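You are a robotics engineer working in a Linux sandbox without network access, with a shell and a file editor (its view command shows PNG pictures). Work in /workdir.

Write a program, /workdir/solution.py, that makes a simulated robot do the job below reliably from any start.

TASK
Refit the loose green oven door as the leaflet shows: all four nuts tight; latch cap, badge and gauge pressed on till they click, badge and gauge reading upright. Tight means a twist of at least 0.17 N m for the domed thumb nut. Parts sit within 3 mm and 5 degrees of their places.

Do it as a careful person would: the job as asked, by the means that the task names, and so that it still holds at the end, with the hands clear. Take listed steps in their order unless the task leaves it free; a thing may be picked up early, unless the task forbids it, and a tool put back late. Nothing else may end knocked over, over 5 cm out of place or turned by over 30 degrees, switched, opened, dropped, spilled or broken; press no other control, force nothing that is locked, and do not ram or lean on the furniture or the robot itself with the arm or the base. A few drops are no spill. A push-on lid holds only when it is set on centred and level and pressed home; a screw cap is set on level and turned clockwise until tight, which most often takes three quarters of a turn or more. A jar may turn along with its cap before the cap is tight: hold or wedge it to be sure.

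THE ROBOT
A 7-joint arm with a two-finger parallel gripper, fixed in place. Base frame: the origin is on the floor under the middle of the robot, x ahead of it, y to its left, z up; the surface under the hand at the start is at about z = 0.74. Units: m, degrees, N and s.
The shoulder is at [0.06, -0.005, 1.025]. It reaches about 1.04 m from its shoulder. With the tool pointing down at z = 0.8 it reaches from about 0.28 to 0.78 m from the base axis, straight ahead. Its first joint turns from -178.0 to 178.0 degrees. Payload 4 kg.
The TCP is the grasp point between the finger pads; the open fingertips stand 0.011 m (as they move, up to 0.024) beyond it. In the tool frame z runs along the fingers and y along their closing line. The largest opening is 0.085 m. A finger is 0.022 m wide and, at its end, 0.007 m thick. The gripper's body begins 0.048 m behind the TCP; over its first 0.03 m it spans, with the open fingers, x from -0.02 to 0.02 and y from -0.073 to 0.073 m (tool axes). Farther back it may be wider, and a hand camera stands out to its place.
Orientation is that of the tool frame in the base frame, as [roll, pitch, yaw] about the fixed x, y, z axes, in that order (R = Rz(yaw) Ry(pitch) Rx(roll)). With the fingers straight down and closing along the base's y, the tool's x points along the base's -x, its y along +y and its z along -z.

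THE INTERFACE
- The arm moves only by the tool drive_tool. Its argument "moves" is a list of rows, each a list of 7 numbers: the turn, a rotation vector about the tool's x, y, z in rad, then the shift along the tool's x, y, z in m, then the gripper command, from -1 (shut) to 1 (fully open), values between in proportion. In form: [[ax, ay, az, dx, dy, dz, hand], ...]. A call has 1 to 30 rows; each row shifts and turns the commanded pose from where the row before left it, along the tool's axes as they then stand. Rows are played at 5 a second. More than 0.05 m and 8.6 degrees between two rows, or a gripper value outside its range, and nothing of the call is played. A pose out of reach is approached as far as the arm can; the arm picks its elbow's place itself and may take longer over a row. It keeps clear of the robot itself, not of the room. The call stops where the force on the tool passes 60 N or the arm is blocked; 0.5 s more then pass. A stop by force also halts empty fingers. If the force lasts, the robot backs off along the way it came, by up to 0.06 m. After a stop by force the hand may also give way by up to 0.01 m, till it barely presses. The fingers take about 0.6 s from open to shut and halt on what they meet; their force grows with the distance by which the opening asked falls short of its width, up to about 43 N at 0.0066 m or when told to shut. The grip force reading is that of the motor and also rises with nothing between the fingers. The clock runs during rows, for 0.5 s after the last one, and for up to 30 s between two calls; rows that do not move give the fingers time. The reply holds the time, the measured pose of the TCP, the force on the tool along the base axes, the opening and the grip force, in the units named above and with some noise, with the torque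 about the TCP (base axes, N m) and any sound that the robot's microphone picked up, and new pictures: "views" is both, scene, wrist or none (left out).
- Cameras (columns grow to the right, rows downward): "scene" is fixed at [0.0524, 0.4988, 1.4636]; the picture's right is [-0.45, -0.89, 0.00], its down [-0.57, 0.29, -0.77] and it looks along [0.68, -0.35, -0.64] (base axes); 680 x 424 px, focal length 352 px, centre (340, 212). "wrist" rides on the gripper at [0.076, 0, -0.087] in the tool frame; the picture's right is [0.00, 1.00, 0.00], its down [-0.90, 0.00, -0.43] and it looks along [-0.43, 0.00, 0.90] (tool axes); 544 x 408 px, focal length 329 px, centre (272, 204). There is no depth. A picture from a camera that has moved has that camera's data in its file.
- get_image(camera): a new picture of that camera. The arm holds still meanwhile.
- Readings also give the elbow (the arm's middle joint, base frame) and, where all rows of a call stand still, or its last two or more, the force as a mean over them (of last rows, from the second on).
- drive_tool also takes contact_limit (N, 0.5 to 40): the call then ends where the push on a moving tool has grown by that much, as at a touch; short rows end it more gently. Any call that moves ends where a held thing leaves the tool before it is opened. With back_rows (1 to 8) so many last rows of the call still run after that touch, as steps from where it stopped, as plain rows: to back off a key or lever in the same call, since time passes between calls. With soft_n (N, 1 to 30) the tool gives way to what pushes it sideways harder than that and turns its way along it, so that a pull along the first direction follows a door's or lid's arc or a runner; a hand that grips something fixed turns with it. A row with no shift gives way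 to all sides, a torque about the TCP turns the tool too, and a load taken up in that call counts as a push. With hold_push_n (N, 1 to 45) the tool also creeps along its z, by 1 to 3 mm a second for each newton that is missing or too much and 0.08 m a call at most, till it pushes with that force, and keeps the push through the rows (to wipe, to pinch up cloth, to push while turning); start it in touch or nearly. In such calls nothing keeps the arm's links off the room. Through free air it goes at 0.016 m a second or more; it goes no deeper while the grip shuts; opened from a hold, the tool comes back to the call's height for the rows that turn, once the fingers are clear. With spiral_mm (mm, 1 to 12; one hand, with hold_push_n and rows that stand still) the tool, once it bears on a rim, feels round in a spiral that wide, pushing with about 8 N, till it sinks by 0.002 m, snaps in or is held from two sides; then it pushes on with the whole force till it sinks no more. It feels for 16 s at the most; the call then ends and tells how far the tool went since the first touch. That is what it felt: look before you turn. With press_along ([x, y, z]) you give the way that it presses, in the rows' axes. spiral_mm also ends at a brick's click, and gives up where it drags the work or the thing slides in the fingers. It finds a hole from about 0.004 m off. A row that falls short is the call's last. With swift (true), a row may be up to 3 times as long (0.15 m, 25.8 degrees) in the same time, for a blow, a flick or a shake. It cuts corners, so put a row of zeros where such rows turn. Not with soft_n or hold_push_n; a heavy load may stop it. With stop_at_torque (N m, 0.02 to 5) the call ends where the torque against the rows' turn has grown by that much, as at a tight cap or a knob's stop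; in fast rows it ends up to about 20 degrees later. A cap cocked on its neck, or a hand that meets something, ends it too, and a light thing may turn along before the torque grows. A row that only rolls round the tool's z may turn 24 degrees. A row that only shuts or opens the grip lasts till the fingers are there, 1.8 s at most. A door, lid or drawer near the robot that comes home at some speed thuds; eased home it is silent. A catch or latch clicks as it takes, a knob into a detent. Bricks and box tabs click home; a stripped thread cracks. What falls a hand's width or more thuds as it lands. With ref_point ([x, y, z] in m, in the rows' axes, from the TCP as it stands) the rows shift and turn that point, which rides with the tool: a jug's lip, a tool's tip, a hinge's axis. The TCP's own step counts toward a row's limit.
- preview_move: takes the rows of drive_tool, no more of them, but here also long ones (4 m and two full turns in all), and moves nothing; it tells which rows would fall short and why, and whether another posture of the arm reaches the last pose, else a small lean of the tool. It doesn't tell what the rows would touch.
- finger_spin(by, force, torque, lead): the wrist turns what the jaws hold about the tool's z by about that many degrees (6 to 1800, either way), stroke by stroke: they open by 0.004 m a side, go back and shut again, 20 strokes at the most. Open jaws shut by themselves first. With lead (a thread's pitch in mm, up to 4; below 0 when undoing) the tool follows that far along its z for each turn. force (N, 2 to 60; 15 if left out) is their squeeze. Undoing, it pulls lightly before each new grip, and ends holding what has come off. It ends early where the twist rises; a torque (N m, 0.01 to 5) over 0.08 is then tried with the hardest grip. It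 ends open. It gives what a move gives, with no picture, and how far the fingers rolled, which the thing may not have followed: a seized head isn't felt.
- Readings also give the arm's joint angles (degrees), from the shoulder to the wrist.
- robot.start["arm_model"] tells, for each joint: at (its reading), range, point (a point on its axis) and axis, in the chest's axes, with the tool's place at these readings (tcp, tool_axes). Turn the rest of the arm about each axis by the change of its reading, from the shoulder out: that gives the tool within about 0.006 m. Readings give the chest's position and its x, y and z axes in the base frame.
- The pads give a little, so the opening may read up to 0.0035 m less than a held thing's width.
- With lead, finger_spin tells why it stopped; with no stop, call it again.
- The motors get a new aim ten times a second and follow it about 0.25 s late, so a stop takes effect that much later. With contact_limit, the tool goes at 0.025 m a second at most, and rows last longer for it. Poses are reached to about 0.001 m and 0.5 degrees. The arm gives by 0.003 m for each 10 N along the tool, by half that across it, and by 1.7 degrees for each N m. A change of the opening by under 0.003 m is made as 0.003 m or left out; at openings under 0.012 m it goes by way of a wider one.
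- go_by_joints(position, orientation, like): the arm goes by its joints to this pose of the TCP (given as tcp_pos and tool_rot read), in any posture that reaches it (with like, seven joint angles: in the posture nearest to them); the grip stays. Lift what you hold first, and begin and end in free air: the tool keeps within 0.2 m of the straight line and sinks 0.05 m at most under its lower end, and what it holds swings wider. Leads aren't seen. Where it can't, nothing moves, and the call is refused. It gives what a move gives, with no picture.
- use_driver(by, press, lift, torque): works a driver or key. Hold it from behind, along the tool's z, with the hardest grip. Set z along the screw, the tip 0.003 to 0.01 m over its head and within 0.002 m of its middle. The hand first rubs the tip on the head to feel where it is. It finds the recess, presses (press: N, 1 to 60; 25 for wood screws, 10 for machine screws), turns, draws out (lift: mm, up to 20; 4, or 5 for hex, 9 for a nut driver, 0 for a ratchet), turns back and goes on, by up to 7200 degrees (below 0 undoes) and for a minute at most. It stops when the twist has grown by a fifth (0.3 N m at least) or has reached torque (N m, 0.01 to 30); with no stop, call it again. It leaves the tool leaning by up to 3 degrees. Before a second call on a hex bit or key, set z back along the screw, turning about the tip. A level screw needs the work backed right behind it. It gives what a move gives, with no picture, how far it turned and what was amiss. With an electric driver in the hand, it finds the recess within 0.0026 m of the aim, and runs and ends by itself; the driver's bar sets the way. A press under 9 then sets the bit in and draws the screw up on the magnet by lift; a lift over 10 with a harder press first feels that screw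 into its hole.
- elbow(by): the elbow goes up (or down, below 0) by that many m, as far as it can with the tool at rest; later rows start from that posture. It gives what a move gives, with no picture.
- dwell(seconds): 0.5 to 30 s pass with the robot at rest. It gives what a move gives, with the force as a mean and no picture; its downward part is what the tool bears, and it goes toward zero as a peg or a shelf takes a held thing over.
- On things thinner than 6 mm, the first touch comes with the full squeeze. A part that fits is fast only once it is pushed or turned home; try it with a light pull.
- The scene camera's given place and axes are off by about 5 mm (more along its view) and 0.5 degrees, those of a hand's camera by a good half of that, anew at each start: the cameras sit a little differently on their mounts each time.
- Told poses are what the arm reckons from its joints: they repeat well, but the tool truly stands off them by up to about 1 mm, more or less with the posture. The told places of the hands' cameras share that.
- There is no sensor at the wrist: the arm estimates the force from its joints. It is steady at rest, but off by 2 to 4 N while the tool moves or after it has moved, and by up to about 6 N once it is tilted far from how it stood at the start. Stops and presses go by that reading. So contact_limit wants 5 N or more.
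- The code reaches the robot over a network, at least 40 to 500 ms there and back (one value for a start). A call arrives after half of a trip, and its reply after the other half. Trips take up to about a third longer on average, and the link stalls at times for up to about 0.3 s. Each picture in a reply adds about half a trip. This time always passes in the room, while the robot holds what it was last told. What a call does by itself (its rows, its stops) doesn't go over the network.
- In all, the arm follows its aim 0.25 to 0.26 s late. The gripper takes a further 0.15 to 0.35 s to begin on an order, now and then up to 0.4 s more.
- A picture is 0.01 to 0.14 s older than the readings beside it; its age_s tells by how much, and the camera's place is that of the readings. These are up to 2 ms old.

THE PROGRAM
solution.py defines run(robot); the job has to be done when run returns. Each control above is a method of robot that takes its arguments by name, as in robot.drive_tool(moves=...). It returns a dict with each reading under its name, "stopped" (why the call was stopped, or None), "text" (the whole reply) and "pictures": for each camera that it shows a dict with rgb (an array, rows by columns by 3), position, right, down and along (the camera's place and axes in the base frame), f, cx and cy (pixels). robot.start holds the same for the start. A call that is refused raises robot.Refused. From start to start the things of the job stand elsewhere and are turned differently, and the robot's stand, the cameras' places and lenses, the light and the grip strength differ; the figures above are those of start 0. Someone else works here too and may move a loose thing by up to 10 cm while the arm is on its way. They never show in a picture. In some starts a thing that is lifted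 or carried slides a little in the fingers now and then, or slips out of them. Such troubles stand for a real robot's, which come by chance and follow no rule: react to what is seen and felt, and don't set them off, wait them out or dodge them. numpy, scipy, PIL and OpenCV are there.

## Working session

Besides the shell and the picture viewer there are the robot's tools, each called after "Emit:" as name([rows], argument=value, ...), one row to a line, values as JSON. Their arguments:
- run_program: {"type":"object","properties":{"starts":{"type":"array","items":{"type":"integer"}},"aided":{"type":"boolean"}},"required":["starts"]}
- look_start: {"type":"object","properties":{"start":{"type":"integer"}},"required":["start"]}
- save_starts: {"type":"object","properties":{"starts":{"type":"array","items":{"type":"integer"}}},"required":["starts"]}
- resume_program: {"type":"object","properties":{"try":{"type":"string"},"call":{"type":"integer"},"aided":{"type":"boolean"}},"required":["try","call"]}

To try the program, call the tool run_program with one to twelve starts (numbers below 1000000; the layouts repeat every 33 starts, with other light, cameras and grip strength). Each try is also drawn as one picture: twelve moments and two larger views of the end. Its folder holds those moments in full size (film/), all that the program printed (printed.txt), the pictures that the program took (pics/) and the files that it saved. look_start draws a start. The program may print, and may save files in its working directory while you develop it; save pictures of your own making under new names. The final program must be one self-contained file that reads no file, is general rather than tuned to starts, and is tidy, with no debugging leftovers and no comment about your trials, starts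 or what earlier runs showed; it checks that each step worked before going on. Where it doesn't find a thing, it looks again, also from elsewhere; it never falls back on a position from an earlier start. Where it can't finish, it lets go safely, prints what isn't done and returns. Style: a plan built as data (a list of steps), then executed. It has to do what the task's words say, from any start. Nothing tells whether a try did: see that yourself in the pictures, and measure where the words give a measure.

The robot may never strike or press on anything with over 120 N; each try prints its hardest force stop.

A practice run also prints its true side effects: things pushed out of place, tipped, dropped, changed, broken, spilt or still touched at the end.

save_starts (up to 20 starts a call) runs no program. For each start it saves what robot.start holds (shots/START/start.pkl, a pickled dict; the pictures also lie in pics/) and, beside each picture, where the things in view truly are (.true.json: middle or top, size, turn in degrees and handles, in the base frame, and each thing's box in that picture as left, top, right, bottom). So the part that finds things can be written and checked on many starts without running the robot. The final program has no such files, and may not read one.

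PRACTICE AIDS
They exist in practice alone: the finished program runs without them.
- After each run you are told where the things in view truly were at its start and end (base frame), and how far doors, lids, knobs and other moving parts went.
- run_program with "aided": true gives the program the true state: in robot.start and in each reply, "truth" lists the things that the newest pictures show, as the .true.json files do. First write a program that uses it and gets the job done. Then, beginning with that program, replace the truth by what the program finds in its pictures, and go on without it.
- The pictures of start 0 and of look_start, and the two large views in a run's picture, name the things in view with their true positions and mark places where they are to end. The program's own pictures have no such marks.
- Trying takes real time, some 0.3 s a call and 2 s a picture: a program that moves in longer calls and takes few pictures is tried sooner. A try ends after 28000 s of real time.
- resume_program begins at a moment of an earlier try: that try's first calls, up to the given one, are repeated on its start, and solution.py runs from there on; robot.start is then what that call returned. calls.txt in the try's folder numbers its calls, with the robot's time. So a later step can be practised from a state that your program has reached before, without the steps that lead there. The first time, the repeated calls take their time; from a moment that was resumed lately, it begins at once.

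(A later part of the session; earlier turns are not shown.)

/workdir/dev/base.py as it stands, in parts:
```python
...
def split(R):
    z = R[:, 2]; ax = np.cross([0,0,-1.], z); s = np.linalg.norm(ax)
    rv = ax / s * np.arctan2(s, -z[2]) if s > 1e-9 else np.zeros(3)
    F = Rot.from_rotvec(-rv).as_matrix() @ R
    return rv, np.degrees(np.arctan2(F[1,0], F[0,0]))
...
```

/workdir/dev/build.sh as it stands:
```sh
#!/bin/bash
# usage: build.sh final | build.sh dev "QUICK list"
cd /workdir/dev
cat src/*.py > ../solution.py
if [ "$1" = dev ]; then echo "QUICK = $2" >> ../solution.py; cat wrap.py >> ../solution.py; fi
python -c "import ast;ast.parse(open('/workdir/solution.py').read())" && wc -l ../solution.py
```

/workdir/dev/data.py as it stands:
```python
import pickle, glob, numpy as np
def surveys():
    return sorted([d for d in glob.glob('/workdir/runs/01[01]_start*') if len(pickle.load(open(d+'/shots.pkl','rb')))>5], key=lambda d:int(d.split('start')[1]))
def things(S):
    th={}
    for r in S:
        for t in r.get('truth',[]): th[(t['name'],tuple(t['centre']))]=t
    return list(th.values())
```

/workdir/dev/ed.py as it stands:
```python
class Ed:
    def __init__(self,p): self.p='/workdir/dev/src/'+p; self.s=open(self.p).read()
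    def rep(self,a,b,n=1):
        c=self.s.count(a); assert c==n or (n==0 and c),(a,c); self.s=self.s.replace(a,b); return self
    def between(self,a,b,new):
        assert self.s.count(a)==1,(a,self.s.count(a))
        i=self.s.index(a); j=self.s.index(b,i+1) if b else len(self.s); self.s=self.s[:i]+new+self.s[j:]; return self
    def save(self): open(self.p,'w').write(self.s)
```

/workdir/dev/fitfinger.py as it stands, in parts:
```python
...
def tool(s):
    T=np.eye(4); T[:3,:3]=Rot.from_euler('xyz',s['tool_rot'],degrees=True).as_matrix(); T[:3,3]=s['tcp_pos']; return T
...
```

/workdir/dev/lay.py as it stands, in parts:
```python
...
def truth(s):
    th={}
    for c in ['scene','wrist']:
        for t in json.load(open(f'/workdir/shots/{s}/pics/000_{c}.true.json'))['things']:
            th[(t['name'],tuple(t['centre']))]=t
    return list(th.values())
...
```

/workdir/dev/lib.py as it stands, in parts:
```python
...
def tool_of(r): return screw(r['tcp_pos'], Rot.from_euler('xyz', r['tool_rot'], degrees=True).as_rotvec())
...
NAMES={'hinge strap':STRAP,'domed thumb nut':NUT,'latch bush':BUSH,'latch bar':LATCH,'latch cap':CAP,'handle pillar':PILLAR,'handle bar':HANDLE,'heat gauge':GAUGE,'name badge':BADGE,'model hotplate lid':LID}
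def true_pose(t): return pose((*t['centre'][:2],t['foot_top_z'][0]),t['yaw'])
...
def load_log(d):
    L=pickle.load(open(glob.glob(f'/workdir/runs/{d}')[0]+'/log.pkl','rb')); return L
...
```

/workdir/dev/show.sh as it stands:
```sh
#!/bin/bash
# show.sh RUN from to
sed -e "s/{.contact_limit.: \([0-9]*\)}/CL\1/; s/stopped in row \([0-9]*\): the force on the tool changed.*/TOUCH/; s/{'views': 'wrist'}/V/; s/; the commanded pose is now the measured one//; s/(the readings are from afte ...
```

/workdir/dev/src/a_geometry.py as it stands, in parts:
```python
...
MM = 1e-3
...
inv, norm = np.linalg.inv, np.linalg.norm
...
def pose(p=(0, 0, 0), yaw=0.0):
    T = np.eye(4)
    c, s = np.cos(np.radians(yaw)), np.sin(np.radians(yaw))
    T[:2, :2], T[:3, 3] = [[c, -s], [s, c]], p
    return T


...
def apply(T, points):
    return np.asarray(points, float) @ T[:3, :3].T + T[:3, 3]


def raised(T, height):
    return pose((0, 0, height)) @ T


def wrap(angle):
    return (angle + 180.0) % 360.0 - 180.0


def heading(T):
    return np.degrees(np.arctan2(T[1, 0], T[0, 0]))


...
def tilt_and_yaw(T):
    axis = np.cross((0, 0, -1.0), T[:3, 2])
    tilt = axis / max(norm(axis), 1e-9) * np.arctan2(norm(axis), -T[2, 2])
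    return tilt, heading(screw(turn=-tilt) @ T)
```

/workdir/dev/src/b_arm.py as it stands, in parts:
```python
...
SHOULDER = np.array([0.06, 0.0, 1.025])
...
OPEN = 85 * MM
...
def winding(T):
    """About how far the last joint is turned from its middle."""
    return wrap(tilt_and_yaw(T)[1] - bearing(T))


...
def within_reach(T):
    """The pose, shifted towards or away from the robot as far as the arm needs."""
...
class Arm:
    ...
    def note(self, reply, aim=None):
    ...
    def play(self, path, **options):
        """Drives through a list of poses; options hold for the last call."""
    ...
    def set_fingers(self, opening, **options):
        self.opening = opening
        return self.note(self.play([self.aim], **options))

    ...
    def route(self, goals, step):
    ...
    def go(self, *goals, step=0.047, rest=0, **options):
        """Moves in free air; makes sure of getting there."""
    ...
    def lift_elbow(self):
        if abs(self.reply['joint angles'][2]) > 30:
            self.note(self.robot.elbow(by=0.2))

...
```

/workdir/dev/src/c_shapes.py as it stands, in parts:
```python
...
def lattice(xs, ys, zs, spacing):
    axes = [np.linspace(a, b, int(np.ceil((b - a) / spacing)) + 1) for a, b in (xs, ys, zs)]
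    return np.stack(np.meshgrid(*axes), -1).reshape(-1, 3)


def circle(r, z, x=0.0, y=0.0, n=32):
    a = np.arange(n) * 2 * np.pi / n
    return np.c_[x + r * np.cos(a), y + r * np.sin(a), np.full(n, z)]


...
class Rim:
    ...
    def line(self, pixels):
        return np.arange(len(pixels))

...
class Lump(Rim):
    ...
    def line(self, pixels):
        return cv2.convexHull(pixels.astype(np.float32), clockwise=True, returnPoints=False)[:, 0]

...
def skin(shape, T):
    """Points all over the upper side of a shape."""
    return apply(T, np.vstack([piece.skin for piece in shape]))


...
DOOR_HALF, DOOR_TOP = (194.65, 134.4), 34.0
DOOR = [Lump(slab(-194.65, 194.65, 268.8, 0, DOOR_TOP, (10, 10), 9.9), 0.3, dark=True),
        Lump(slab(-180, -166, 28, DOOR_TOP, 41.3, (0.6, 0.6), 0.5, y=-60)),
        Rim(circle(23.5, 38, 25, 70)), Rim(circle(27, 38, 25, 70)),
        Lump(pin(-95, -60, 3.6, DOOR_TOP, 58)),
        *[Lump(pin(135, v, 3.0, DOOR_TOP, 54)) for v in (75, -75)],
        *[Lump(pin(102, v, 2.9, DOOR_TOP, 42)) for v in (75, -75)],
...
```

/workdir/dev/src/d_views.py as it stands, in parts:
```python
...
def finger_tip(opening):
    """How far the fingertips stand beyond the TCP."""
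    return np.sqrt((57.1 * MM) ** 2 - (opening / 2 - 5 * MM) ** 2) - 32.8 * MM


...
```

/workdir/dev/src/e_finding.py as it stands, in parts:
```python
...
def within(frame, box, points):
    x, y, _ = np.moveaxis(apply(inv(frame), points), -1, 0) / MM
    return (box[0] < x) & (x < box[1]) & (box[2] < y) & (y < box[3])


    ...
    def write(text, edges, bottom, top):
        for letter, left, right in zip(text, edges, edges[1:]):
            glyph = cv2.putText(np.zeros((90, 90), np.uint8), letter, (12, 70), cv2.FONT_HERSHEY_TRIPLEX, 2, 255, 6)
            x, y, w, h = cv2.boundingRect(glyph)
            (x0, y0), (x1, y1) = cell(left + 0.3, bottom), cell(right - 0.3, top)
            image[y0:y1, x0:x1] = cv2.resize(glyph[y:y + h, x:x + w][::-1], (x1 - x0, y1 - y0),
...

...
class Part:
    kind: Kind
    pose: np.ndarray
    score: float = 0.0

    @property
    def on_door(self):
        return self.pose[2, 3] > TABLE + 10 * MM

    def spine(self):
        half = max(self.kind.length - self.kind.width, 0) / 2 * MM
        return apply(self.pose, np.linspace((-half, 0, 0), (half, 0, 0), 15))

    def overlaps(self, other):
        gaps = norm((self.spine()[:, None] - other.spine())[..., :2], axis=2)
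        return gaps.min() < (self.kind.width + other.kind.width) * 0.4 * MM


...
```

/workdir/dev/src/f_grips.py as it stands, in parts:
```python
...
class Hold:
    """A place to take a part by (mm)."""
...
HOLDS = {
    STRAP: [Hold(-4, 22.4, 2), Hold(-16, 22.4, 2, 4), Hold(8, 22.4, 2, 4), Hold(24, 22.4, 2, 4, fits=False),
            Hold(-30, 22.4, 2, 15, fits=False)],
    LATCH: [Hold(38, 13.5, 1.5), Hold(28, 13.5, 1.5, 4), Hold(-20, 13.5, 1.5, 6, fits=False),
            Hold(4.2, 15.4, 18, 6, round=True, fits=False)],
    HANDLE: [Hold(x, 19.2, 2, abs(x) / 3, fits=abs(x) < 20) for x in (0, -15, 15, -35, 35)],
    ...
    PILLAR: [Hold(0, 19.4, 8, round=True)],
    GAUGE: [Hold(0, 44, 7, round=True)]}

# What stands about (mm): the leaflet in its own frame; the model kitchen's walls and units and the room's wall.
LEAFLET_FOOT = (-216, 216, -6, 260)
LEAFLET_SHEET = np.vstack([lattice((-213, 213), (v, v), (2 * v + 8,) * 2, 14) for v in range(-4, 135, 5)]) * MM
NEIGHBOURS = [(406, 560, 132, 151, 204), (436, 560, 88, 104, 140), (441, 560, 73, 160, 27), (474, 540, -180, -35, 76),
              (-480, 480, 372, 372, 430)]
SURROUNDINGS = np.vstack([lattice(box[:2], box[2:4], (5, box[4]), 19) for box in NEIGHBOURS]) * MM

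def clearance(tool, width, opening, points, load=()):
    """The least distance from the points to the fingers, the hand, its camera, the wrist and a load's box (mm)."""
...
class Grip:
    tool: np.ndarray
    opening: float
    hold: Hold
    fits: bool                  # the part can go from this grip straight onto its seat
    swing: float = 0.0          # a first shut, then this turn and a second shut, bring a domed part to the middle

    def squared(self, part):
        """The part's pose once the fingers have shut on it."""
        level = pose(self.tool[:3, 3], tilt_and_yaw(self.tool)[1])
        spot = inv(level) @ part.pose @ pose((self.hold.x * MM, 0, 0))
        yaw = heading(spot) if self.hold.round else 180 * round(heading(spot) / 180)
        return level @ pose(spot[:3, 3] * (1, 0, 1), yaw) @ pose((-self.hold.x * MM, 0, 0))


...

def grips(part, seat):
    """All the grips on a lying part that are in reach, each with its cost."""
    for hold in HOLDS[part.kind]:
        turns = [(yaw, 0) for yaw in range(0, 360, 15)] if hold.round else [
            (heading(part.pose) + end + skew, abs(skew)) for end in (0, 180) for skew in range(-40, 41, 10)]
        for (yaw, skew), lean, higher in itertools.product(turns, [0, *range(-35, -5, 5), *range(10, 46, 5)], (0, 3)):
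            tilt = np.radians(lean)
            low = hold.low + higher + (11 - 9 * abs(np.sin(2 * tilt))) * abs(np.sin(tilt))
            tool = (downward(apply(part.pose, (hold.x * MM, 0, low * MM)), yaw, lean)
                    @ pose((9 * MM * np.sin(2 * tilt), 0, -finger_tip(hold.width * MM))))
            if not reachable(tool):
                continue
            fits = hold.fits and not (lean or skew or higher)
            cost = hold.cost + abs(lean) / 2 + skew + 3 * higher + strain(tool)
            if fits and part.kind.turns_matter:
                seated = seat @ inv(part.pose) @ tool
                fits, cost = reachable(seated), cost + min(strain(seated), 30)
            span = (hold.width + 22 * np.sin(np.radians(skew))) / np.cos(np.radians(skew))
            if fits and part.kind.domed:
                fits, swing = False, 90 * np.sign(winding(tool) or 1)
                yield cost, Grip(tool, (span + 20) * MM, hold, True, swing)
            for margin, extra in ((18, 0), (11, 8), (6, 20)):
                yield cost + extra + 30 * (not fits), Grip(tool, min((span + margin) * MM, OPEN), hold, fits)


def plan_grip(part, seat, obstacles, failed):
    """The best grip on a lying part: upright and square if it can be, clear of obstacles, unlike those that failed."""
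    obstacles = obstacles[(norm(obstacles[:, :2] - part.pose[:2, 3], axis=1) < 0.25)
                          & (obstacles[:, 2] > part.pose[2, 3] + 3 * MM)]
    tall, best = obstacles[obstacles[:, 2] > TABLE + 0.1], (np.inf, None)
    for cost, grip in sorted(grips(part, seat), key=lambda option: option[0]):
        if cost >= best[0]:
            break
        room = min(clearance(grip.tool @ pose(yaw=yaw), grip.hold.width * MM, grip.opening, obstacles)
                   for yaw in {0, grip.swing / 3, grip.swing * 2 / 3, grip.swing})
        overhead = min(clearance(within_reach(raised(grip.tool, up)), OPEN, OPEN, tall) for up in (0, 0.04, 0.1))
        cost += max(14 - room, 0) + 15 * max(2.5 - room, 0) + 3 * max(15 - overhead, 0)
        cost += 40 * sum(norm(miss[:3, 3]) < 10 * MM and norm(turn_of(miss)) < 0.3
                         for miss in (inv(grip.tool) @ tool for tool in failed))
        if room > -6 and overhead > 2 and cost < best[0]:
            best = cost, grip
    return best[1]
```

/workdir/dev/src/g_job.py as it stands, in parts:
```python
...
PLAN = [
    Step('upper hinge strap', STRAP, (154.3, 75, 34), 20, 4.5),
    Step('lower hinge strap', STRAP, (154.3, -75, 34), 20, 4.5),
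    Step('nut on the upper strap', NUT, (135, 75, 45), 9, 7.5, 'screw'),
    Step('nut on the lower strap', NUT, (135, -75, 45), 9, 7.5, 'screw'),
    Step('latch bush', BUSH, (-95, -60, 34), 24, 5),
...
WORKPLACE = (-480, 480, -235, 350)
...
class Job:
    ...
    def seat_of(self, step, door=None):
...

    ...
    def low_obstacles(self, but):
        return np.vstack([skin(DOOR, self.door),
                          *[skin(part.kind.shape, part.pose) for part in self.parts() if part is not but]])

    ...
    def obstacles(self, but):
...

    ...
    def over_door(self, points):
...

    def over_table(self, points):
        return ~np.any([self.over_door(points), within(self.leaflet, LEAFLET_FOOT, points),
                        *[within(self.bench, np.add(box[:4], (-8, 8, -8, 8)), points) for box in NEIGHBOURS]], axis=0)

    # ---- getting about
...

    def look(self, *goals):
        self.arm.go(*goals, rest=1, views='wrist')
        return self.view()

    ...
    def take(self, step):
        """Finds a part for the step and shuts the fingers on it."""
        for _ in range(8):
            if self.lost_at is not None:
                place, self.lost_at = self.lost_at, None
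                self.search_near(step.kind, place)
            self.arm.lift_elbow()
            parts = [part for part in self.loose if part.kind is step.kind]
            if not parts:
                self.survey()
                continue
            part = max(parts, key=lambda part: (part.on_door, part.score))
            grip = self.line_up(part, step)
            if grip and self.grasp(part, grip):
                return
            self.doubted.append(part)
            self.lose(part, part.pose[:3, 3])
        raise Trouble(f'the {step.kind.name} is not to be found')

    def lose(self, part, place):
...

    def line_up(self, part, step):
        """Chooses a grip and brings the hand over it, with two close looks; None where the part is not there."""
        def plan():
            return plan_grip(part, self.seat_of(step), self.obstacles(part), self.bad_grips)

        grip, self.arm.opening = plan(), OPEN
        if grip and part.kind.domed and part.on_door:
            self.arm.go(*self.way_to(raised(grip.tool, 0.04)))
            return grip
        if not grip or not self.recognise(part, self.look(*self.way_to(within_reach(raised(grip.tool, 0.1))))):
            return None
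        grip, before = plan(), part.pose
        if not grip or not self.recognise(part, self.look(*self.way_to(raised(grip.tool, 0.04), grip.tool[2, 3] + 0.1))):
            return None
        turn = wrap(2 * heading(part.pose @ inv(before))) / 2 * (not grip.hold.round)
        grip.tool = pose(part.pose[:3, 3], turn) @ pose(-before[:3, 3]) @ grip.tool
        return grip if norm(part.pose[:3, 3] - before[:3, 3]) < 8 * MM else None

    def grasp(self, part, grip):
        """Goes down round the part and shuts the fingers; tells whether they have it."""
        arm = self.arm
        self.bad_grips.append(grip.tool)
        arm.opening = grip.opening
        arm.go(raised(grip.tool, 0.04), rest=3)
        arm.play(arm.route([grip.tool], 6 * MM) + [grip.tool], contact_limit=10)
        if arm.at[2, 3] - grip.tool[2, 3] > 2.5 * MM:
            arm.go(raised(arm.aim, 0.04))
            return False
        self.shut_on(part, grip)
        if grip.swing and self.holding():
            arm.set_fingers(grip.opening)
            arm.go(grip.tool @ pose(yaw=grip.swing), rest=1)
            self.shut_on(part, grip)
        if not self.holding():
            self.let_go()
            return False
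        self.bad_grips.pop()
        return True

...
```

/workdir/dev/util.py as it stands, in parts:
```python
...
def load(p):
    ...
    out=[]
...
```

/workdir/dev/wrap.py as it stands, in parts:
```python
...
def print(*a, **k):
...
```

```bash
cd /workdir/dev; cat > t_skew.py <<'E'
from lib import *
import os
for d in sorted(glob.glob('/workdir/runs/01[2-9]_start*')+glob.glob('/workdir/runs/02*_start*')):
    if not os.path.exists(d+'/log.pkl'): continue
    L=pickle.load(open(d+'/log.pkl','rb')); TH=None
    for i,e in enumerate(L):
        r=e['reply']
        if r.get('truth') and r.get('pictures'): TH=r['truth']
        if e['name']=='drive_tool' and e['kw']['moves'][0][6]==-1 and len(e['kw']['moves'])==1 and L[i-1]['reply']['grip_width']>0.015 and L[i-1].get('kw',{}).get('contact_limit') and TH and e['step'] is not None:
            T=tool_of(L[i-1]['reply']); k=PLAN[e['step']].kind
            c=[t for t in TH if NAMES.get(t['name']) is k]
            if not c: continue
            t=min(c,key=lambda t:norm(np.array(t['centre'])-T[:3,3]))
            lean=np.degrees(np.arcsin(T[2,0])); sk=wrap(2*(tilt_and_yaw(T)[1]-t['yaw']))/2 if k.length else 0
            if abs(sk)>7 and k.length: print(d[-12:],i,k.name,'lean %.0f skew %.0f'%(lean,sk),'w %.1f'%(r['grip_width']*1000),'dz %.1f'%((r['tcp_pos'][2]-T[2,3])*1000), 'low corner %.1f'%(min(apply(T,[(x,0,finger_tip(k.width*MM)) for x in(-.011,.011)])[:,2])*1000-740))
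E
python t_skew.py
```

```text
s/012_start4 202 badge lean 45 skew 19 w 0.0 dz 8.1 low corner 1.6
013_start112 255 badge lean 35 skew 12 w 0.0 dz 7.9 low corner 1.5
013_start117 112 latch bar lean 15 skew 29 w 15.7 dz 0.3 low corner 17.9
013_start131 95 latch bar lean -0 skew 89 w 16.1 dz -0.1 low corner 17.6
014_start133 157 handle bar lean -0 skew -79 w 19.9 dz 0.1 low corner 35.7
014_start133 193 hinge strap lean 0 skew -17 w 22.6 dz 0.0 low corner 36.1
014_start136 74 hinge strap lean 35 skew -10 w 23.2 dz 0.6 low corner 1.8
014_start136 83 badge lean 45 skew 40 w 0.0 dz 8.3 low corner 1.5
014_start143 159 hinge strap lean 45 skew -40 w 0.0 dz 9.4 low corner 2.5
014_start160 162 latch bar lean -0 skew -40 w 16.0 dz -0.1 low corner 17.9
```

```bash
cd /workdir/dev; ./show.sh 012_start4 197 222 130; ./show.sh 013_start112 250 275 130; cat > t_skew2.py <<'E'
from lib import *
for run,rng in(('012_start4',range(197,225)),('013_start112',range(250,275)),('014_start136',range(79,92)),('014_start143',range(154,168))):
    L=load_log(run); k=PLAN[L[rng[1]]['step']].kind; last=None
    for i in rng:
        if i>=len(L): break
        r=L[i]['reply']
        if r.get('pictures'):
            c=[t for t in r.get('truth',[]) if NAMES.get(t['name']) is k]
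            if c:
                t=min(c,key=lambda t:norm(np.array(t['centre'])-r['tcp_pos'])); s=(t['centre'],t['yaw'],t['tilt'])
                if s!=last: print(run,i,s,'tool yaw %.0f'%tilt_and_yaw(tool_of(r))[1]); last=s
E
python t_skew2.py
```

```text
  #197 593s inspect 2V uvz 24.5 70.2 156.0 F 0 0 -5 w 85.2 J -6 45 -2 67 1 68 4  
     fit inspect 0.55 0.3 0.6 -0.0 0.0 0.0 0.1
== 13 name badge real 2346
  #198 598s grasp 18V uvz -397.6 243.0 127.1 F 2 1 -3 w 85.2 J 45 74 30 28 12 58 -68  
     rec 0.75
     print 0.79 turn 0.0
  #199 600s grasp 5V uvz -397.9 241.8 67.1 F 2 1 -3 w 85.2 J 46 78 31 30 13 54 -72  
     rec 0.78
     print 0.77 turn -0.0
  #200 602s grasp 4 uvz -397.9 241.8 67.2 F 2 1 -3 w 73.2 J 46 78 31 30 13 54 -72  
  #201 604s grasp 8CL10 uvz -398.1 241.7 26.0 F 2 2 -2 w 73.2 J 46 82 31 29 13 52 -74  
  #202 606s grasp 1V uvz -399.3 242.8 34.1 F 2 2 1 w 0.0 J 46 82 32 29 13 52 -75  
  #203 608s let_go 1 uvz -399.2 242.7 34.5 F 3 2 -5 w 12.8 J 46 82 32 29 13 52 -75  
  #204 610s let_go 3 uvz -397.9 242.2 66.5 F 3 1 -6 w 12.8 J 45 78 31 30 13 54 -72  
  #205 611s let_go 1 uvz -398.9 242.7 73.9 F 3 0 -5 w 12.8 J 46 78 31 30 13 54 -72  
  #206 614s search_near 14V uvz -367.4 167.6 228.9 F 1 1 -4 w 84.8 J 35 59 18 29 -4 77 -61  
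  #207 618s search_near 13V uvz -388.5 180.5 231.7 F -1 0 -4 w 84.8 J 28 60 4 26 -4 75 1  
  #208 621s search_near 13V uvz -391.4 155.5 229.5 F 1 0 -4 w 84.8 J 21 59 -10 28 -3 76 64  
  #209 628s grasp 24V uvz -411.3 243.7 126.2 F 5 1 -2 w 84.8 J 47 77 44 24 -4 60 -64  
     rec 0.74
     print 0.79 turn 180.0
  #210 630s grasp 5V uvz -413.1 244.4 66.7 F 4 2 -4 w 84.8 J 47 82 45 24 -4 56 -67  
     rec 0.77
     print 0.78 turn -0.0
  #211 632s grasp 4 uvz -412.8 244.5 66.6 F 4 2 -4 w 55.6 J 47 82 45 24 -4 56 -67  
  #212 635s grasp 8CL10 uvz -413.5 244.0 27.2 F 2 0 0 w 55.6 J 47 85 45 24 -3 54 -69  
  #213 636s grasp 1V uvz -414.1 244.9 29.5 F 3 3 1 w 28.8 J 47 85 45 23 -3 54 -69  
  #214 642s put_down 20 uvz 14.6 -28.6 75.3 F 1 0 -4 w 28.8 J 57 56 56 124 -4 1 -70  
  #215 644s put_down 5CL6 uvz 14.6 -29.6 63.7 F 2 0 -1 w 28.8 J 56 57 54 124 -4 -1 -71 TOUCH
  #216 646s let_go 1 uvz 16.0 -29.6 64.0 F 3 2 -1 w 42.4 J 56 57 54 124 -4 -1 -70  
  #217 648s let_go 3 uvz 15.6 -29.8 103.6 F 1 2 -4 w 42.4 J 58 52 58 124 -2 4 -68  
  #218 651s grasp 11V uvz 29.4 -18.8 159.7 F 0 -1 -3 w 85.2 J 8 35 24 89 -16 60 -30  
     rec 0.69
     print 0.79 turn -0.0
  #219 653s grasp 5V uvz 30.1 -18.1 99.0 F 0 -1 -4 w 85.2 J 8 40 24 93 -19 52 -33  
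     rec 0.71
     print 0.77 turn -0.0
  #220 655s grasp 4 uvz 28.2 -18.2 99.4 F -1 -2 -5 w 46.4 J 8 40 24 93 -19 52 -33  
  #221 658s grasp 8CL10 uvz 28.2 -18.8 59.4 F -1 0 -2 w 46.4 J 7 44 22 95 -21 46 -32  
  #222 660s grasp 1V uvz 28.1 -18.6 59.5 F 0 2 -2 w 28.0 J 7 44 22 95 -21 46 -32  
  #250 600s inspect 2V uvz 24.8 69.8 156.5 F -1 0 0 w 85.1 J 40 47 -8 63 7 70 4  
     fit inspect 0.54 -0.2 0.6 -0.0 0.0 -0.0 -0.3
== 13 name badge real 2217
  #251 604s grasp 15V uvz -332.3 203.9 127.3 F 1 0 1 w 85.1 J 84 73 17 22 16 69 -66  
     rec 0.68
     print 0.78 turn 180.0
  #252 606s grasp 5V uvz -332.9 204.3 67.1 F 0 0 0 w 85.1 J 84 76 18 26 16 63 -70  
     rec 0.72
     print 0.76 turn 0.0
  #253 608s grasp 4 uvz -332.8 204.1 68.0 F 1 -1 0 w 63.1 J 84 76 18 26 16 63 -69  
  #254 610s grasp 8CL10 uvz -332.6 203.6 27.1 F 1 -1 2 w 63.1 J 85 79 18 27 16 60 -71  
  #255 612s grasp 1V uvz -334.1 205.1 35.0 F 0 -3 9 w 0.0 J 85 79 18 27 16 60 -71  
  #256 613s ease_off 6 uvz -334.1 205.1 35.1 F 1 -2 7 w 0.0 J 85 79 18 27 16 60 -71  
  #257 616s let_go 1 uvz -334.2 204.8 35.5 F 1 -2 2 w 12.9 J 85 79 18 27 16 60 -71  
  #258 617s let_go 3 uvz -332.8 204.6 68.4 F 1 -1 0 w 12.9 J 84 76 18 25 16 64 -69  
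  #259 618s let_go 1 uvz -334.5 204.1 76.1 F 0 -1 0 w 12.9 J 85 76 18 26 16 63 -69  
  #260 620s search_near 10V uvz -303.9 166.3 230.1 F 0 1 1 w 85.1 J 76 60 8 26 5 78 -64  
  #261 623s search_near 13V uvz -321.9 173.1 231.2 F 0 2 2 w 85.1 J 68 57 -6 33 6 68 -2  
  #262 626s search_near 13V uvz -328.4 154.7 229.7 F 0 0 2 w 85.1 J 62 62 -20 24 6 79 61  
  #263 633s grasp 24V uvz -336.6 206.7 127.1 F 1 -3 1 w 85.1 J 88 75 30 23 8 68 -69  
     rec 0.67
     print 0.77 turn -0.0
  #264 635s grasp 5V uvz -336.3 206.1 67.2 F 2 -1 2 w 85.1 J 89 78 30 26 9 62 -73  
     rec 0.70
     print 0.76 turn 0.0
  #265 637s grasp 4 uvz -336.7 206.0 67.4 F 2 -1 2 w 50.2 J 89 78 30 26 9 62 -73  
  #266 639s grasp 8CL10 uvz -337.2 205.3 26.9 F 1 -2 3 w 50.2 J 89 81 30 27 9 59 -75  
  #267 641s grasp 1V uvz -337.5 205.8 27.1 F 0 -2 2 w 28.1 J 89 81 30 26 9 59 -75  
  #268 647s put_down 26 uvz 37.9 -18.9 73.0 F 1 1 1 w 28.1 J -6 68 -57 80 15 60 96  
  #269 649s put_down 5CL6 uvz 39.0 -18.2 61.7 F 0 0 4 w 28.1 J -5 70 -56 80 15 60 97  
  #270 650s let_go 1 uvz 38.8 -18.4 60.1 F 0 0 2 w 41.0 J -5 70 -56 80 15 60 97  
  #271 651s let_go 3 uvz 38.9 -18.2 100.3 F 1 3 0 w 41.0 J -6 66 -58 80 13 63 95  
  #272 657s grasp 28V uvz 29.7 -18.0 159.9 F 0 0 2 w 84.7 J 47 35 6 85 -4 60 -84  
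     rec 0.68
     print 0.78 turn -0.0
  #273 660s grasp 5V uvz 30.2 -19.1 99.0 F 0 0 2 w 84.7 J 47 40 6 89 -5 51 -85  
     rec 0.71
     print 0.76 turn -0.0
  #274 661s grasp 4 uvz 28.6 -17.8 99.3 F 0 0 1 w 46.7 J 47 40 6 89 -5 51 -85  
  #275 663s grasp 8CL10 uvz 29.0 -17.8 59.4 F -2 0 1 w 46.7 J 47 44 6 91 -6 46 -84  
012_start4 197 ([0.826, 0.364, 0.745], 118.0, 0) tool yaw -0
012_start4 202 ([0.834, 0.374, 0.745], 139.0, 0) tool yaw -22
012_start4 206 ([0.835, 0.374, 0.745], 139.0, 0) tool yaw -34
012_start4 213 ([0.837, 0.377, 0.745], 153.0, 0) tool yaw -21
012_start4 218 ([0.557, -0.06, 0.779], 124.0, 0) tool yaw -50
012_start4 222 ([0.558, -0.059, 0.779], 124.0, 1) tool yaw -56
012_start4 223 ([0.49, -0.054, 0.794], -90.0, 1) tool yaw 90
013_start112 250 ([0.343, 0.767, 0.745], 169.0, 0) tool yaw 52
013_start112 255 ([0.344, 0.772, 0.745], -173.0, 0) tool yaw 19
013_start112 260 ([0.345, 0.772, 0.745], -173.0, 0) tool yaw 9
013_start112 267 ([0.344, 0.772, 0.745], -165.0, 1) tool yaw 17
013_start112 272 ([0.437, 0.351, 0.779], -46.0, 0) tool yaw -45
014_start136 79 ([0.826, 0.364, 0.745], 118.0, 0) tool yaw -22
014_start136 88 ([0.833, 0.372, 0.745], 134.0, 0) tool yaw 60
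014_start143 154 ([0.634, 0.292, 0.751], 37.0, 0) tool yaw 138
014_start143 155 ([0.77, 0.271, 0.751], -140.0, 0) tool yaw 0
014_start143 164 ([0.634, 0.292, 0.751], 37.0, 0) tool yaw 15
```

```bash
cd /workdir/dev; cp -r src /workdir/tmp/src_before_drag; python - <<'E'
from ed import Ed
g=Ed('f_grips.py')
g.rep("""    GAUGE: [Hold(0, 44, 7, round=True)]}
""","""    GAUGE: [Hold(0, 44, 7, round=True)]}

# Places where the shut fingertips can bear on a long part to slide it.
TOPS = {kind: [Hold(x, 0, top, abs(x) / 10, round=True, fits=False) for x in xs] for kind, top, xs in (
    (STRAP, 11.3, (-36, -4, 28)), (LATCH, 8, (-45, -25, 30)), (HANDLE, 10.5, (-30, 0, 30)), (BADGE, 9.7, (-30, 0, 30)))}
""")
g.rep("""SURROUNDINGS = np.vstack""","""DOOR_FACE = lattice((-DOOR_HALF[0], DOOR_HALF[0]), (-DOOR_HALF[1], DOOR_HALF[1]), (DOOR_TOP, DOOR_TOP), 4.5) * MM
SURROUNDINGS = np.vstack""")
g.rep("""bring a domed part to the middle
""","""bring a domed part to the middle
    room: float = 0.0           # mm between the hand and the nearest obstacle
""")
g.rep("def grips(part, seat):","def grips(part, holds, seat):").rep("for hold in HOLDS[part.kind]:","for hold in holds:").rep("range(-40, 41, 10)","range(-20, 21, 10)")
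g.rep("def plan_grip(part, seat, obstacles, failed):","def plan_grip(part, holds, seat, obstacles, failed):").rep("sorted(grips(part, seat)","sorted(grips(part, holds, seat)")
g.rep("""            best = cost, grip
    return best[1]""","""            best, grip.room = (cost, grip), room
    return best[1]


def plan_slide(part, obstacles, free):
    \"\"\"The shift that takes a lying part into the open and within easy reach.\"\"\"
    height = obstacles[:, 2] - part.pose[2, 3]
    tree, spine = cKDTree(obstacles[(3 * MM < height) & (height < 60 * MM), :2]), part.spine()

    def worth(shift):
        gaps = [tree.query((spine + shift * t)[:, :2])[0].min() / MM - part.kind.width / 2 for t in np.linspace(0, 1, 13)]
        radius = norm((part.pose[:3, 3] + shift - SHOULDER)[:2]) / MM
        barred = min(gaps) < min(gaps[0] - 1, 9) or not free(spine + shift).all()
        return min(gaps[-1], 35) - max(radius - 700, 360 - radius, 0) / 2 - norm(shift) / MM / 20 - 1000 * barred

    return max(np.vstack([circle(r * MM, 0, n=24) for r in (20, 40, 70, 100, 130)]), key=worth)""")
g.save()
j=Ed('g_job.py')
j.rep("""        return np.vstack([skin(DOOR, self.door),
""","""        return np.vstack([apply(self.door, DOOR_FACE), skin(DOOR[1:], self.door),
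""")
j.rep("""        return ~np.any([self.over_door(points), within(self.leaflet, LEAFLET_FOOT, points),
""","""        return ~np.any([self.over_door(points), within(self.leaflet, LEAFLET_FOOT, points),
                        ~within(self.bench, WORKPLACE, points),
""")
j.rep("""    def look(self, *goals):
""","""    def look(self, *goals):
        self.arm.lift_elbow()
""")
j.rep("""            self.arm.lift_elbow()
            parts =""","""            parts =""")
j.rep("""            if grip and self.grasp(part, grip):
                return
            self.doubted.append(part)
            self.lose(part, part.pose[:3, 3])
""","""            if grip and not grip.hold.width:
                self.slide(part, grip)
            elif grip and self.grasp(part, grip):
                return
            elif not grip or not part.kind.length:
                self.doubted.append(part)
            self.lose(part, part.pose[:3, 3])
""")
j.rep("""    def line_up(self, part, step):
        \"\"\"Chooses a grip and brings the hand over it, with two close looks; None where the part is not there.\"\"\"
        def plan():
            return plan_grip(part, self.seat_of(step), self.obstacles(part), self.bad_grips)

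        grip, self.arm.opening = plan(), OPEN
""","""    def choose_grip(self, part, step):
        \"\"\"A grip on the part or, where none suits a long part, a place to bear on it.\"\"\"
        setting = self.seat_of(step), self.obstacles(part), self.bad_grips
        grip = plan_grip(part, HOLDS[part.kind], *setting)
        if part.kind in TOPS and (not grip or grip.room < 1.5 or len(self.bad_grips) % 3 == 2):
            return plan_grip(part, TOPS[part.kind], *setting) or grip
        return grip

    def line_up(self, part, step):
        \"\"\"Chooses a grip and brings the hand over it, with two close looks; None where the part is not there.\"\"\"
        grip, self.arm.opening = self.choose_grip(part, step), OPEN
""")
j.rep("grip, before = plan(), part.pose","grip, before = self.choose_grip(part, step), part.pose")
j.rep("""    def grasp(self, part, grip):""","""    def slide(self, part, grip):
        \"\"\"Bears lightly on the part with the shut fingertips and draws it into the open.\"\"\"
        arm = self.arm
        shift = plan_slide(part, self.obstacles(part), self.over_door if part.on_door else self.over_table)
        self.bad_grips.append(grip.tool)
        arm.opening = 0
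        arm.go(raised(grip.tool, 0.025), rest=4)
        arm.note(arm.play(arm.route([raised(grip.tool, -5 * MM)], 3 * MM), contact_limit=5))
        bearing_on = pose((0, 0, min(grip.tool[2, 3] - 1.5 * MM - arm.at[2, 3], 0))) @ arm.at
        arm.note(arm.play(arm.route([bearing_on, within_reach(pose(shift) @ bearing_on)], 8 * MM)))
        arm.go(within_reach(raised(arm.aim, 0.04)), step=0.02, rest=1)
        part.pose = pose(shift) @ part.pose

    def grasp(self, part, grip):""")
j.rep("self.bad_grips.pop()","self.bad_grips.clear()")
j.save()
E
cat > alltruth.py <<'E'
import pickle,glob,os
def layouts():
    p='/workdir/tmp/layouts.pkl'
    if os.path.exists(p): return pickle.load(open(p,'rb'))
    from data import surveys,things
    from lay import truth
    out={}
    for d in sorted(glob.glob('/workdir/runs/01*_start*')):
        s=int(d.split('start')[1])%33
        if os.path.exists(d+'/log.pkl'):
            L=pickle.load(open(d+'/log.pkl','rb')); T=max((e['reply'].get('truth',[]) for e in L[:8]),key=len)
            if len(T)>len(out.get(s,[])): out[s]=T
    for d in surveys():
        s=int(d.split('start')[1])%33; T=things(pickle.load(open(d+'/shots.pkl','rb')))
        if len(out.get(s,[]))<16: out[s]=T
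    for s in range(33):
        if s not in out: out[s]=truth(s)
    pickle.dump(out,open(p,'wb')); return out
E
cat > t_plan.py <<'E'
from lib import *
from alltruth import layouts
n=st=0
for s,TH in sorted(layouts().items()):
    door=[true_pose(t) for t in TH if t['name']=='loose oven door']
    if not door: print(s,'no door'); continue
    job=Job.__new__(Job); job.door=job.bench=door[0]; job.fitted=[]; job.bad_grips=[]
    job.leaflet=([true_pose(t)@pose((0,-.0965,0)) for t in TH if t['name']=='leaflet']+[door[0]@pose((0,.18,0))])[0]
    job.loose=[Part(NAMES[t['name']],true_pose(t)) for t in TH if t['name'] in NAMES]; line='%d(%d):'%(s,len(job.loose)); t0=time.time()
    for p in job.loose:
        if p.kind is LID: continue
        step=[x for x in PLAN if x.kind is p.kind][-1]; keep=p.pose
        for _ in range(3):
            g=job.choose_grip(p,step)
            if g is None: line+=' !!'+p.kind.name; break
            tl,yaw=tilt_and_yaw(g.tool); lean=np.degrees(np.arcsin(g.tool[2,0])); sk=0 if g.hold.round else wrap(2*(yaw-heading(p.pose)))/2
            if g.room<2.2 or abs(sk)>15 or not g.hold.width or _: line+=' [%s x%d l%d s%d w%d r%.1f m%d%s]'%(p.kind.name.split()[-1 if p.kind not in(LATCH,HANDLE) else 0],g.hold.x,round(lean),round(sk),winding(g.tool),g.room,g.opening/MM-g.hold.width,'' if g.fits else ' stage')
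            if g.hold.width: n+=1; st+=not g.fits; break
            sh=plan_slide(p,job.obstacles(p),job.over_table); p.pose=pose(sh)@p.pose; line+=' SLIDE %s'%(inv(job.door)[:3,:3]@sh/MM).round()[:2]
        p.pose=keep
    if line[-1]!=':' or time.time()-t0>9: print(line,'%.1fs'%(time.time()-t0))
print(n,st)
E
python t_plan.py
```

```text
0(16): [nut x0 l0 s0 w-33 r2.0 m20] 2.4s
4 no door
5(14): [badge x28 l30 s-20 w50 r20.3 m27 stage] 2.5s
6 no door
8(14): [nut x0 l0 s0 w-118 r2.0 m20] 2.7s
9(14): [handle x-30 l-10 s0 w84 r11.8 m18 stage] SLIDE [-20. -35.] [handle x-35 l0 s0 w-18 r9.7 m18 stage] [nut x0 l0 s0 w-17 r2.1 m20] 4.8s
10(14): [strap x-16 l10 s20 w-64 r18.1 m27 stage] 2.6s
11(14): [strap x24 l45 s-20 w0 r1.6 m27 stage] [handle x0 l0 s0 w48 r14.2 m18 stage] SLIDE [-28. -28.] [handle x0 l0 s0 w-30 r15.8 m18] 5.2s
12(14): [strap x-4 l0 s0 w40 r2.0 m18] [nut x0 l0 s0 w-90 r2.0 m20] [nut x0 l0 s0 w107 r2.1 m20] 3.5s
13(14): [strap x-30 l45 s-20 w8 r15.8 m27 stage] [badge x0 l20 s0 w6 r29.8 m18 stage] SLIDE [40. -0.] [badge x0 l40 s20 w-72 r25.9 m27 stage] 3.8s
14(14): [nut x0 l0 s0 w-15 r1.8 m20] 2.6s
18(15): [strap x-30 l35 s20 w-29 r4.3 m27 stage] 2.8s
19(14): [strap x-4 l0 s0 w18 r2.2 m18] [nut x0 l0 s0 w-109 r1.8 m20] 2.6s
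22(14): [nut x0 l0 s0 w29 r2.1 m20] 2.5s
23(15): [nut x0 l0 s0 w-11 r2.0 m20] [nut x0 l45 s0 w76 r-0.6 m18 stage] [cap x0 l0 s0 w28 r0.8 m20] 3.3s
25(14): [nut x0 l0 s0 w-32 r2.2 m20] 2.3s
30(14): [handle x0 l0 s0 w-21 r2.0 m6] 2.7s
31(14): [badge x-8 l0 s0 w-13 r2.0 m18] 2.8s
32(14): [badge x0 l20 s0 w3 r85.1 m18 stage] SLIDE [ 35. -61.] [badge x0 l20 s-20 w76 r25.6 m27 stage] 2.7s
434 91
```

```bash
cd /workdir/dev; rm /workdir/tmp/layouts.pkl; python - <<'E'
s=open('alltruth.py').read()
s=s.replace("T=max((e['reply'].get('truth',[]) for e in L[:8]),key=len)","T=things([e['reply'] for e in L[:13]])").replace("if len(T)>len(out.get(s,[])): out[s]=T","if 19>len(T)>len(out.get(s,[])): out[s]=T")
open('alltruth.py','w').write(s)
E
python t_plan.py; python - <<'E'
from lib import *
from alltruth import layouts
LY=layouts()
print([(s,len(T)) for s,T in sorted(LY.items())])
for s in (23,11,4):
    TH=LY[s]; door=[true_pose(t) for t in TH if t['name']=='loose oven door'][0]
    print(s,door[:2,3],heading(door),[(t['name'][-6:],*(apply(inv(door),t['centre'])[:2]*1000).round().astype(int).tolist(),int(wrap(t['yaw']-heading(door)))) for t in TH])
E
```

```text
0(16): [nut x0 l0 s0 w-33 r2.0 m20] 3.4s
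3 no door
4(16): [badge x0 l25 s0 w5 r53.2 m18 stage] SLIDE [ -34. -126.] [badge x0 l20 s-20 w74 r15.9 m27 stage] 2.9s
5(16): [badge x28 l30 s-20 w50 r20.3 m27 stage] 2.5s
8(14): [nut x0 l0 s0 w-118 r2.0 m20] 2.6s
9(16): [handle x-30 l-10 s0 w84 r11.8 m18 stage] SLIDE [-20. -35.] [handle x-35 l0 s0 w-18 r9.7 m18 stage] [nut x0 l0 s0 w-17 r2.1 m20] 4.7s
10(16): [strap x-16 l10 s20 w-64 r18.1 m27 stage] 2.5s
11 no door
12(15): [strap x-4 l0 s0 w40 r2.0 m18] [nut x0 l0 s0 w-90 r2.0 m20] [nut x0 l0 s0 w107 r2.1 m20] 2.8s
13(16): [strap x-30 l45 s-20 w8 r15.8 m27 stage] [badge x0 l20 s0 w6 r29.8 m18 stage] SLIDE [40. -0.] [badge x0 l40 s20 w-72 r25.9 m27 stage] 3.2s
14(14): [nut x0 l0 s0 w-15 r1.8 m20] 2.6s
18(16): [strap x-4 l30 s20 w-30 r16.5 m27 stage] 2.3s
19(14): [strap x-4 l0 s0 w18 r2.2 m18] [nut x0 l0 s0 w-109 r1.8 m20] 2.6s
22(16): [nut x0 l0 s0 w29 r2.1 m20] 2.6s
23(14): [nut x0 l0 s0 w-11 r2.0 m20] [nut x0 l45 s0 w76 r-0.6 m18 stage] [cap x0 l0 s0 w28 r0.8 m20] 3.0s
25(16): [nut x0 l0 s0 w-32 r2.2 m20] 2.3s
30(14): [handle x0 l0 s0 w-21 r2.0 m6] 2.9s
31(14): [badge x-8 l0 s0 w-13 r2.0 m18] 2.6s
32(16): [badge x0 l20 s0 w3 r85.1 m18 stage] SLIDE [ 35. -61.] [badge x0 l20 s-20 w76 r25.6 m27 stage] 2.1s
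431 91
[(0, 19), (1, 21), (2, 16), (3, 14), (4, 20), (5, 20), (6, 20), (7, 20), (8, 16), (9, 20), (10, 20), (11, 14), (12, 16), (13, 20), (14, 15), (15, 20), (16, 15), (17, 20), (18, 23), (19, 15), (20, 13), (21, 15), (22, 21), (23, 15), (24, 16), (25, 20), (26, 16), (27, 16), (28, 16), (29, 16), (30, 16), (31, 16), (32, 24)]
23 [0.463 0.421] -45.0 [(' strap', 346, -161, 2), (' strap', 378, 25, -93), ('pillar', -280, -100, -22), ('pillar', -155, -177, 137), ('le bar', -343, -112, 68), ('h bush', -20, -185, -102), ('ch bar', -277, 45, 102), ('mb nut', 39, -177, 146), ('mb nut', 245, -75, -4), ('mb nut', 234, 83, -171), ('mb nut', 225, 182, -16), ('ch cap', -107, -167, 86), (' badge', -368, 148, 89), (' gauge', -346, 8, -33), ('n door', 0, 0, 0)]Traceback (most recent call last):
  File "<stdin>", line 6, in <module>
IndexError: list index out of range
```

```bash
cd /workdir/dev; rm /workdir/tmp/layouts.pkl; sed -i 's/if 19>len(T)>len/if len(T)>len/; s/if len(out.get(s,\[\]))<16/if len(out.get(s,[]))<18/' alltruth.py; python t_plan.py; python - <<'E'
from lib import *
from alltruth import layouts
LY=layouts()
print([(s,len(T)) for s,T in sorted(LY.items())])
print([t['name'] for t in LY[23]])
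E
```

```text
0(16): [nut x0 l0 s0 w-33 r2.0 m20] 2.1s
4(16): [badge x0 l25 s0 w5 r53.2 m18 stage] SLIDE [ -34. -126.] [badge x0 l20 s-20 w74 r15.9 m27 stage] 2.4s
5(16): [badge x28 l30 s-20 w50 r20.3 m27 stage] 2.1s
8(14): [nut x0 l0 s0 w-118 r2.0 m20] 2.2s
9(16): [handle x-30 l-10 s0 w84 r11.8 m18 stage] SLIDE [-20. -35.] [handle x-35 l0 s0 w-18 r9.7 m18 stage] [nut x0 l0 s0 w-17 r2.1 m20] 3.9s
10(16): [strap x-16 l10 s20 w-64 r18.1 m27 stage] 2.1s
11(16): [strap x24 l45 s-20 w0 r1.6 m27 stage] [handle x0 l0 s0 w48 r14.2 m18 stage] SLIDE [-28. -28.] [handle x0 l0 s0 w-30 r15.8 m18] 3.5s
12(16): [strap x-4 l0 s0 w40 r2.0 m18] [nut x0 l0 s0 w-90 r2.0 m20] [nut x0 l0 s0 w107 r2.1 m20] 2.3s
13(16): [strap x-30 l45 s-20 w8 r15.8 m27 stage] [badge x0 l20 s0 w6 r29.8 m18 stage] SLIDE [40. -0.] [badge x0 l40 s20 w-72 r25.9 m27 stage] 2.7s
14(14): [nut x0 l0 s0 w-15 r1.8 m20] 2.2s
18(16): [strap x-4 l30 s20 w-30 r16.5 m27 stage] 1.9s
19(14): [strap x-4 l0 s0 w18 r2.2 m18] [nut x0 l0 s0 w-109 r1.8 m20] 2.1s
22(16): [nut x0 l0 s0 w29 r2.1 m20] 2.1s
23(16): [nut x0 l0 s0 w-11 r2.0 m20] [cap x0 l0 s0 w28 r0.8 m20] 2.2s
25(16): [nut x0 l0 s0 w-32 r2.2 m20] 1.9s
30(16): [handle x0 l0 s0 w-21 r2.0 m6] 2.3s
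31(14): [badge x-8 l0 s0 w-13 r2.0 m18] 2.3s
32(16): [badge x0 l20 s0 w3 r85.1 m18 stage] SLIDE [ 35. -61.] [badge x0 l20 s-20 w76 r25.6 m27 stage] 2.1s
462 96
[(0, 19), (1, 20), (2, 16), (3, 20), (4, 20), (5, 19), (6, 22), (7, 19), (8, 16), (9, 20), (10, 19), (11, 20), (12, 19), (13, 19), (14, 15), (15, 20), (16, 15), (17, 20), (18, 19), (19, 15), (20, 20), (21, 15), (22, 22), (23, 21), (24, 16), (25, 19), (26, 20), (27, 16), (28, 20), (29, 16), (30, 20), (31, 16), (32, 19)]
['hinge strap', 'hinge strap', 'handle pillar', 'handle pillar', 'handle bar', 'latch bush', 'latch bar', 'domed thumb nut', 'domed thumb nut', 'domed thumb nut', 'domed thumb nut', 'latch cap', 'name badge', 'heat gauge', 'loose oven door', 'model hotplate lid', 'leaflet', 'model hotplate lid', 'model unit carcass', 'model wallpaper wall', 'model tile panel']
```

```bash
cd /workdir/dev; python - <<'E'
from ed import Ed
g=Ed('f_grips.py')
g.rep("""        room = min(clearance(grip.tool @ pose(yaw=yaw), grip.hold.width * MM, grip.opening, obstacles)
                   for yaw in {0, grip.swing / 3, grip.swing * 2 / 3, grip.swing})
""","""        room = min(clearance(grip.tool @ pose(yaw=yaw), grip.hold.width * MM, grip.ajar if yaw else grip.opening, obstacles)
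                   for yaw in set(np.linspace(0, grip.swing, 7)))
""")
g.rep("""    def squared(self, part):""","""    @property
    def ajar(self):
        return (self.hold.width + 11) * MM

    def squared(self, part):""")
g.save()
Ed('g_job.py').rep("""            arm.set_fingers(grip.opening)
            arm.go(grip.tool @""","""            arm.set_fingers(grip.ajar)
            arm.go(grip.tool @""").save()
E
python t_plan.py | grep -E "nut|cap"; ./build.sh dev "[2,3,10,11]"
```

```text
0(16): [nut x0 l0 s0 w-18 r2.0 m20] 2.1s
8(14): [nut x0 l0 s0 w-28 r2.0 m20] 2.3s
12(16): [strap x-4 l0 s0 w40 r2.0 m18] [nut x0 l0 s0 w0 r2.0 m20] 2.5s
19(14): [strap x-4 l0 s0 w18 r2.2 m18] [nut x0 l0 s0 w-34 r2.0 m20] 2.3s
23(16): [nut x0 l0 s0 w-11 r2.0 m20] [cap x0 l0 s0 w-61 r1.0 m20] 2.4s
1448 ../solution.py
```

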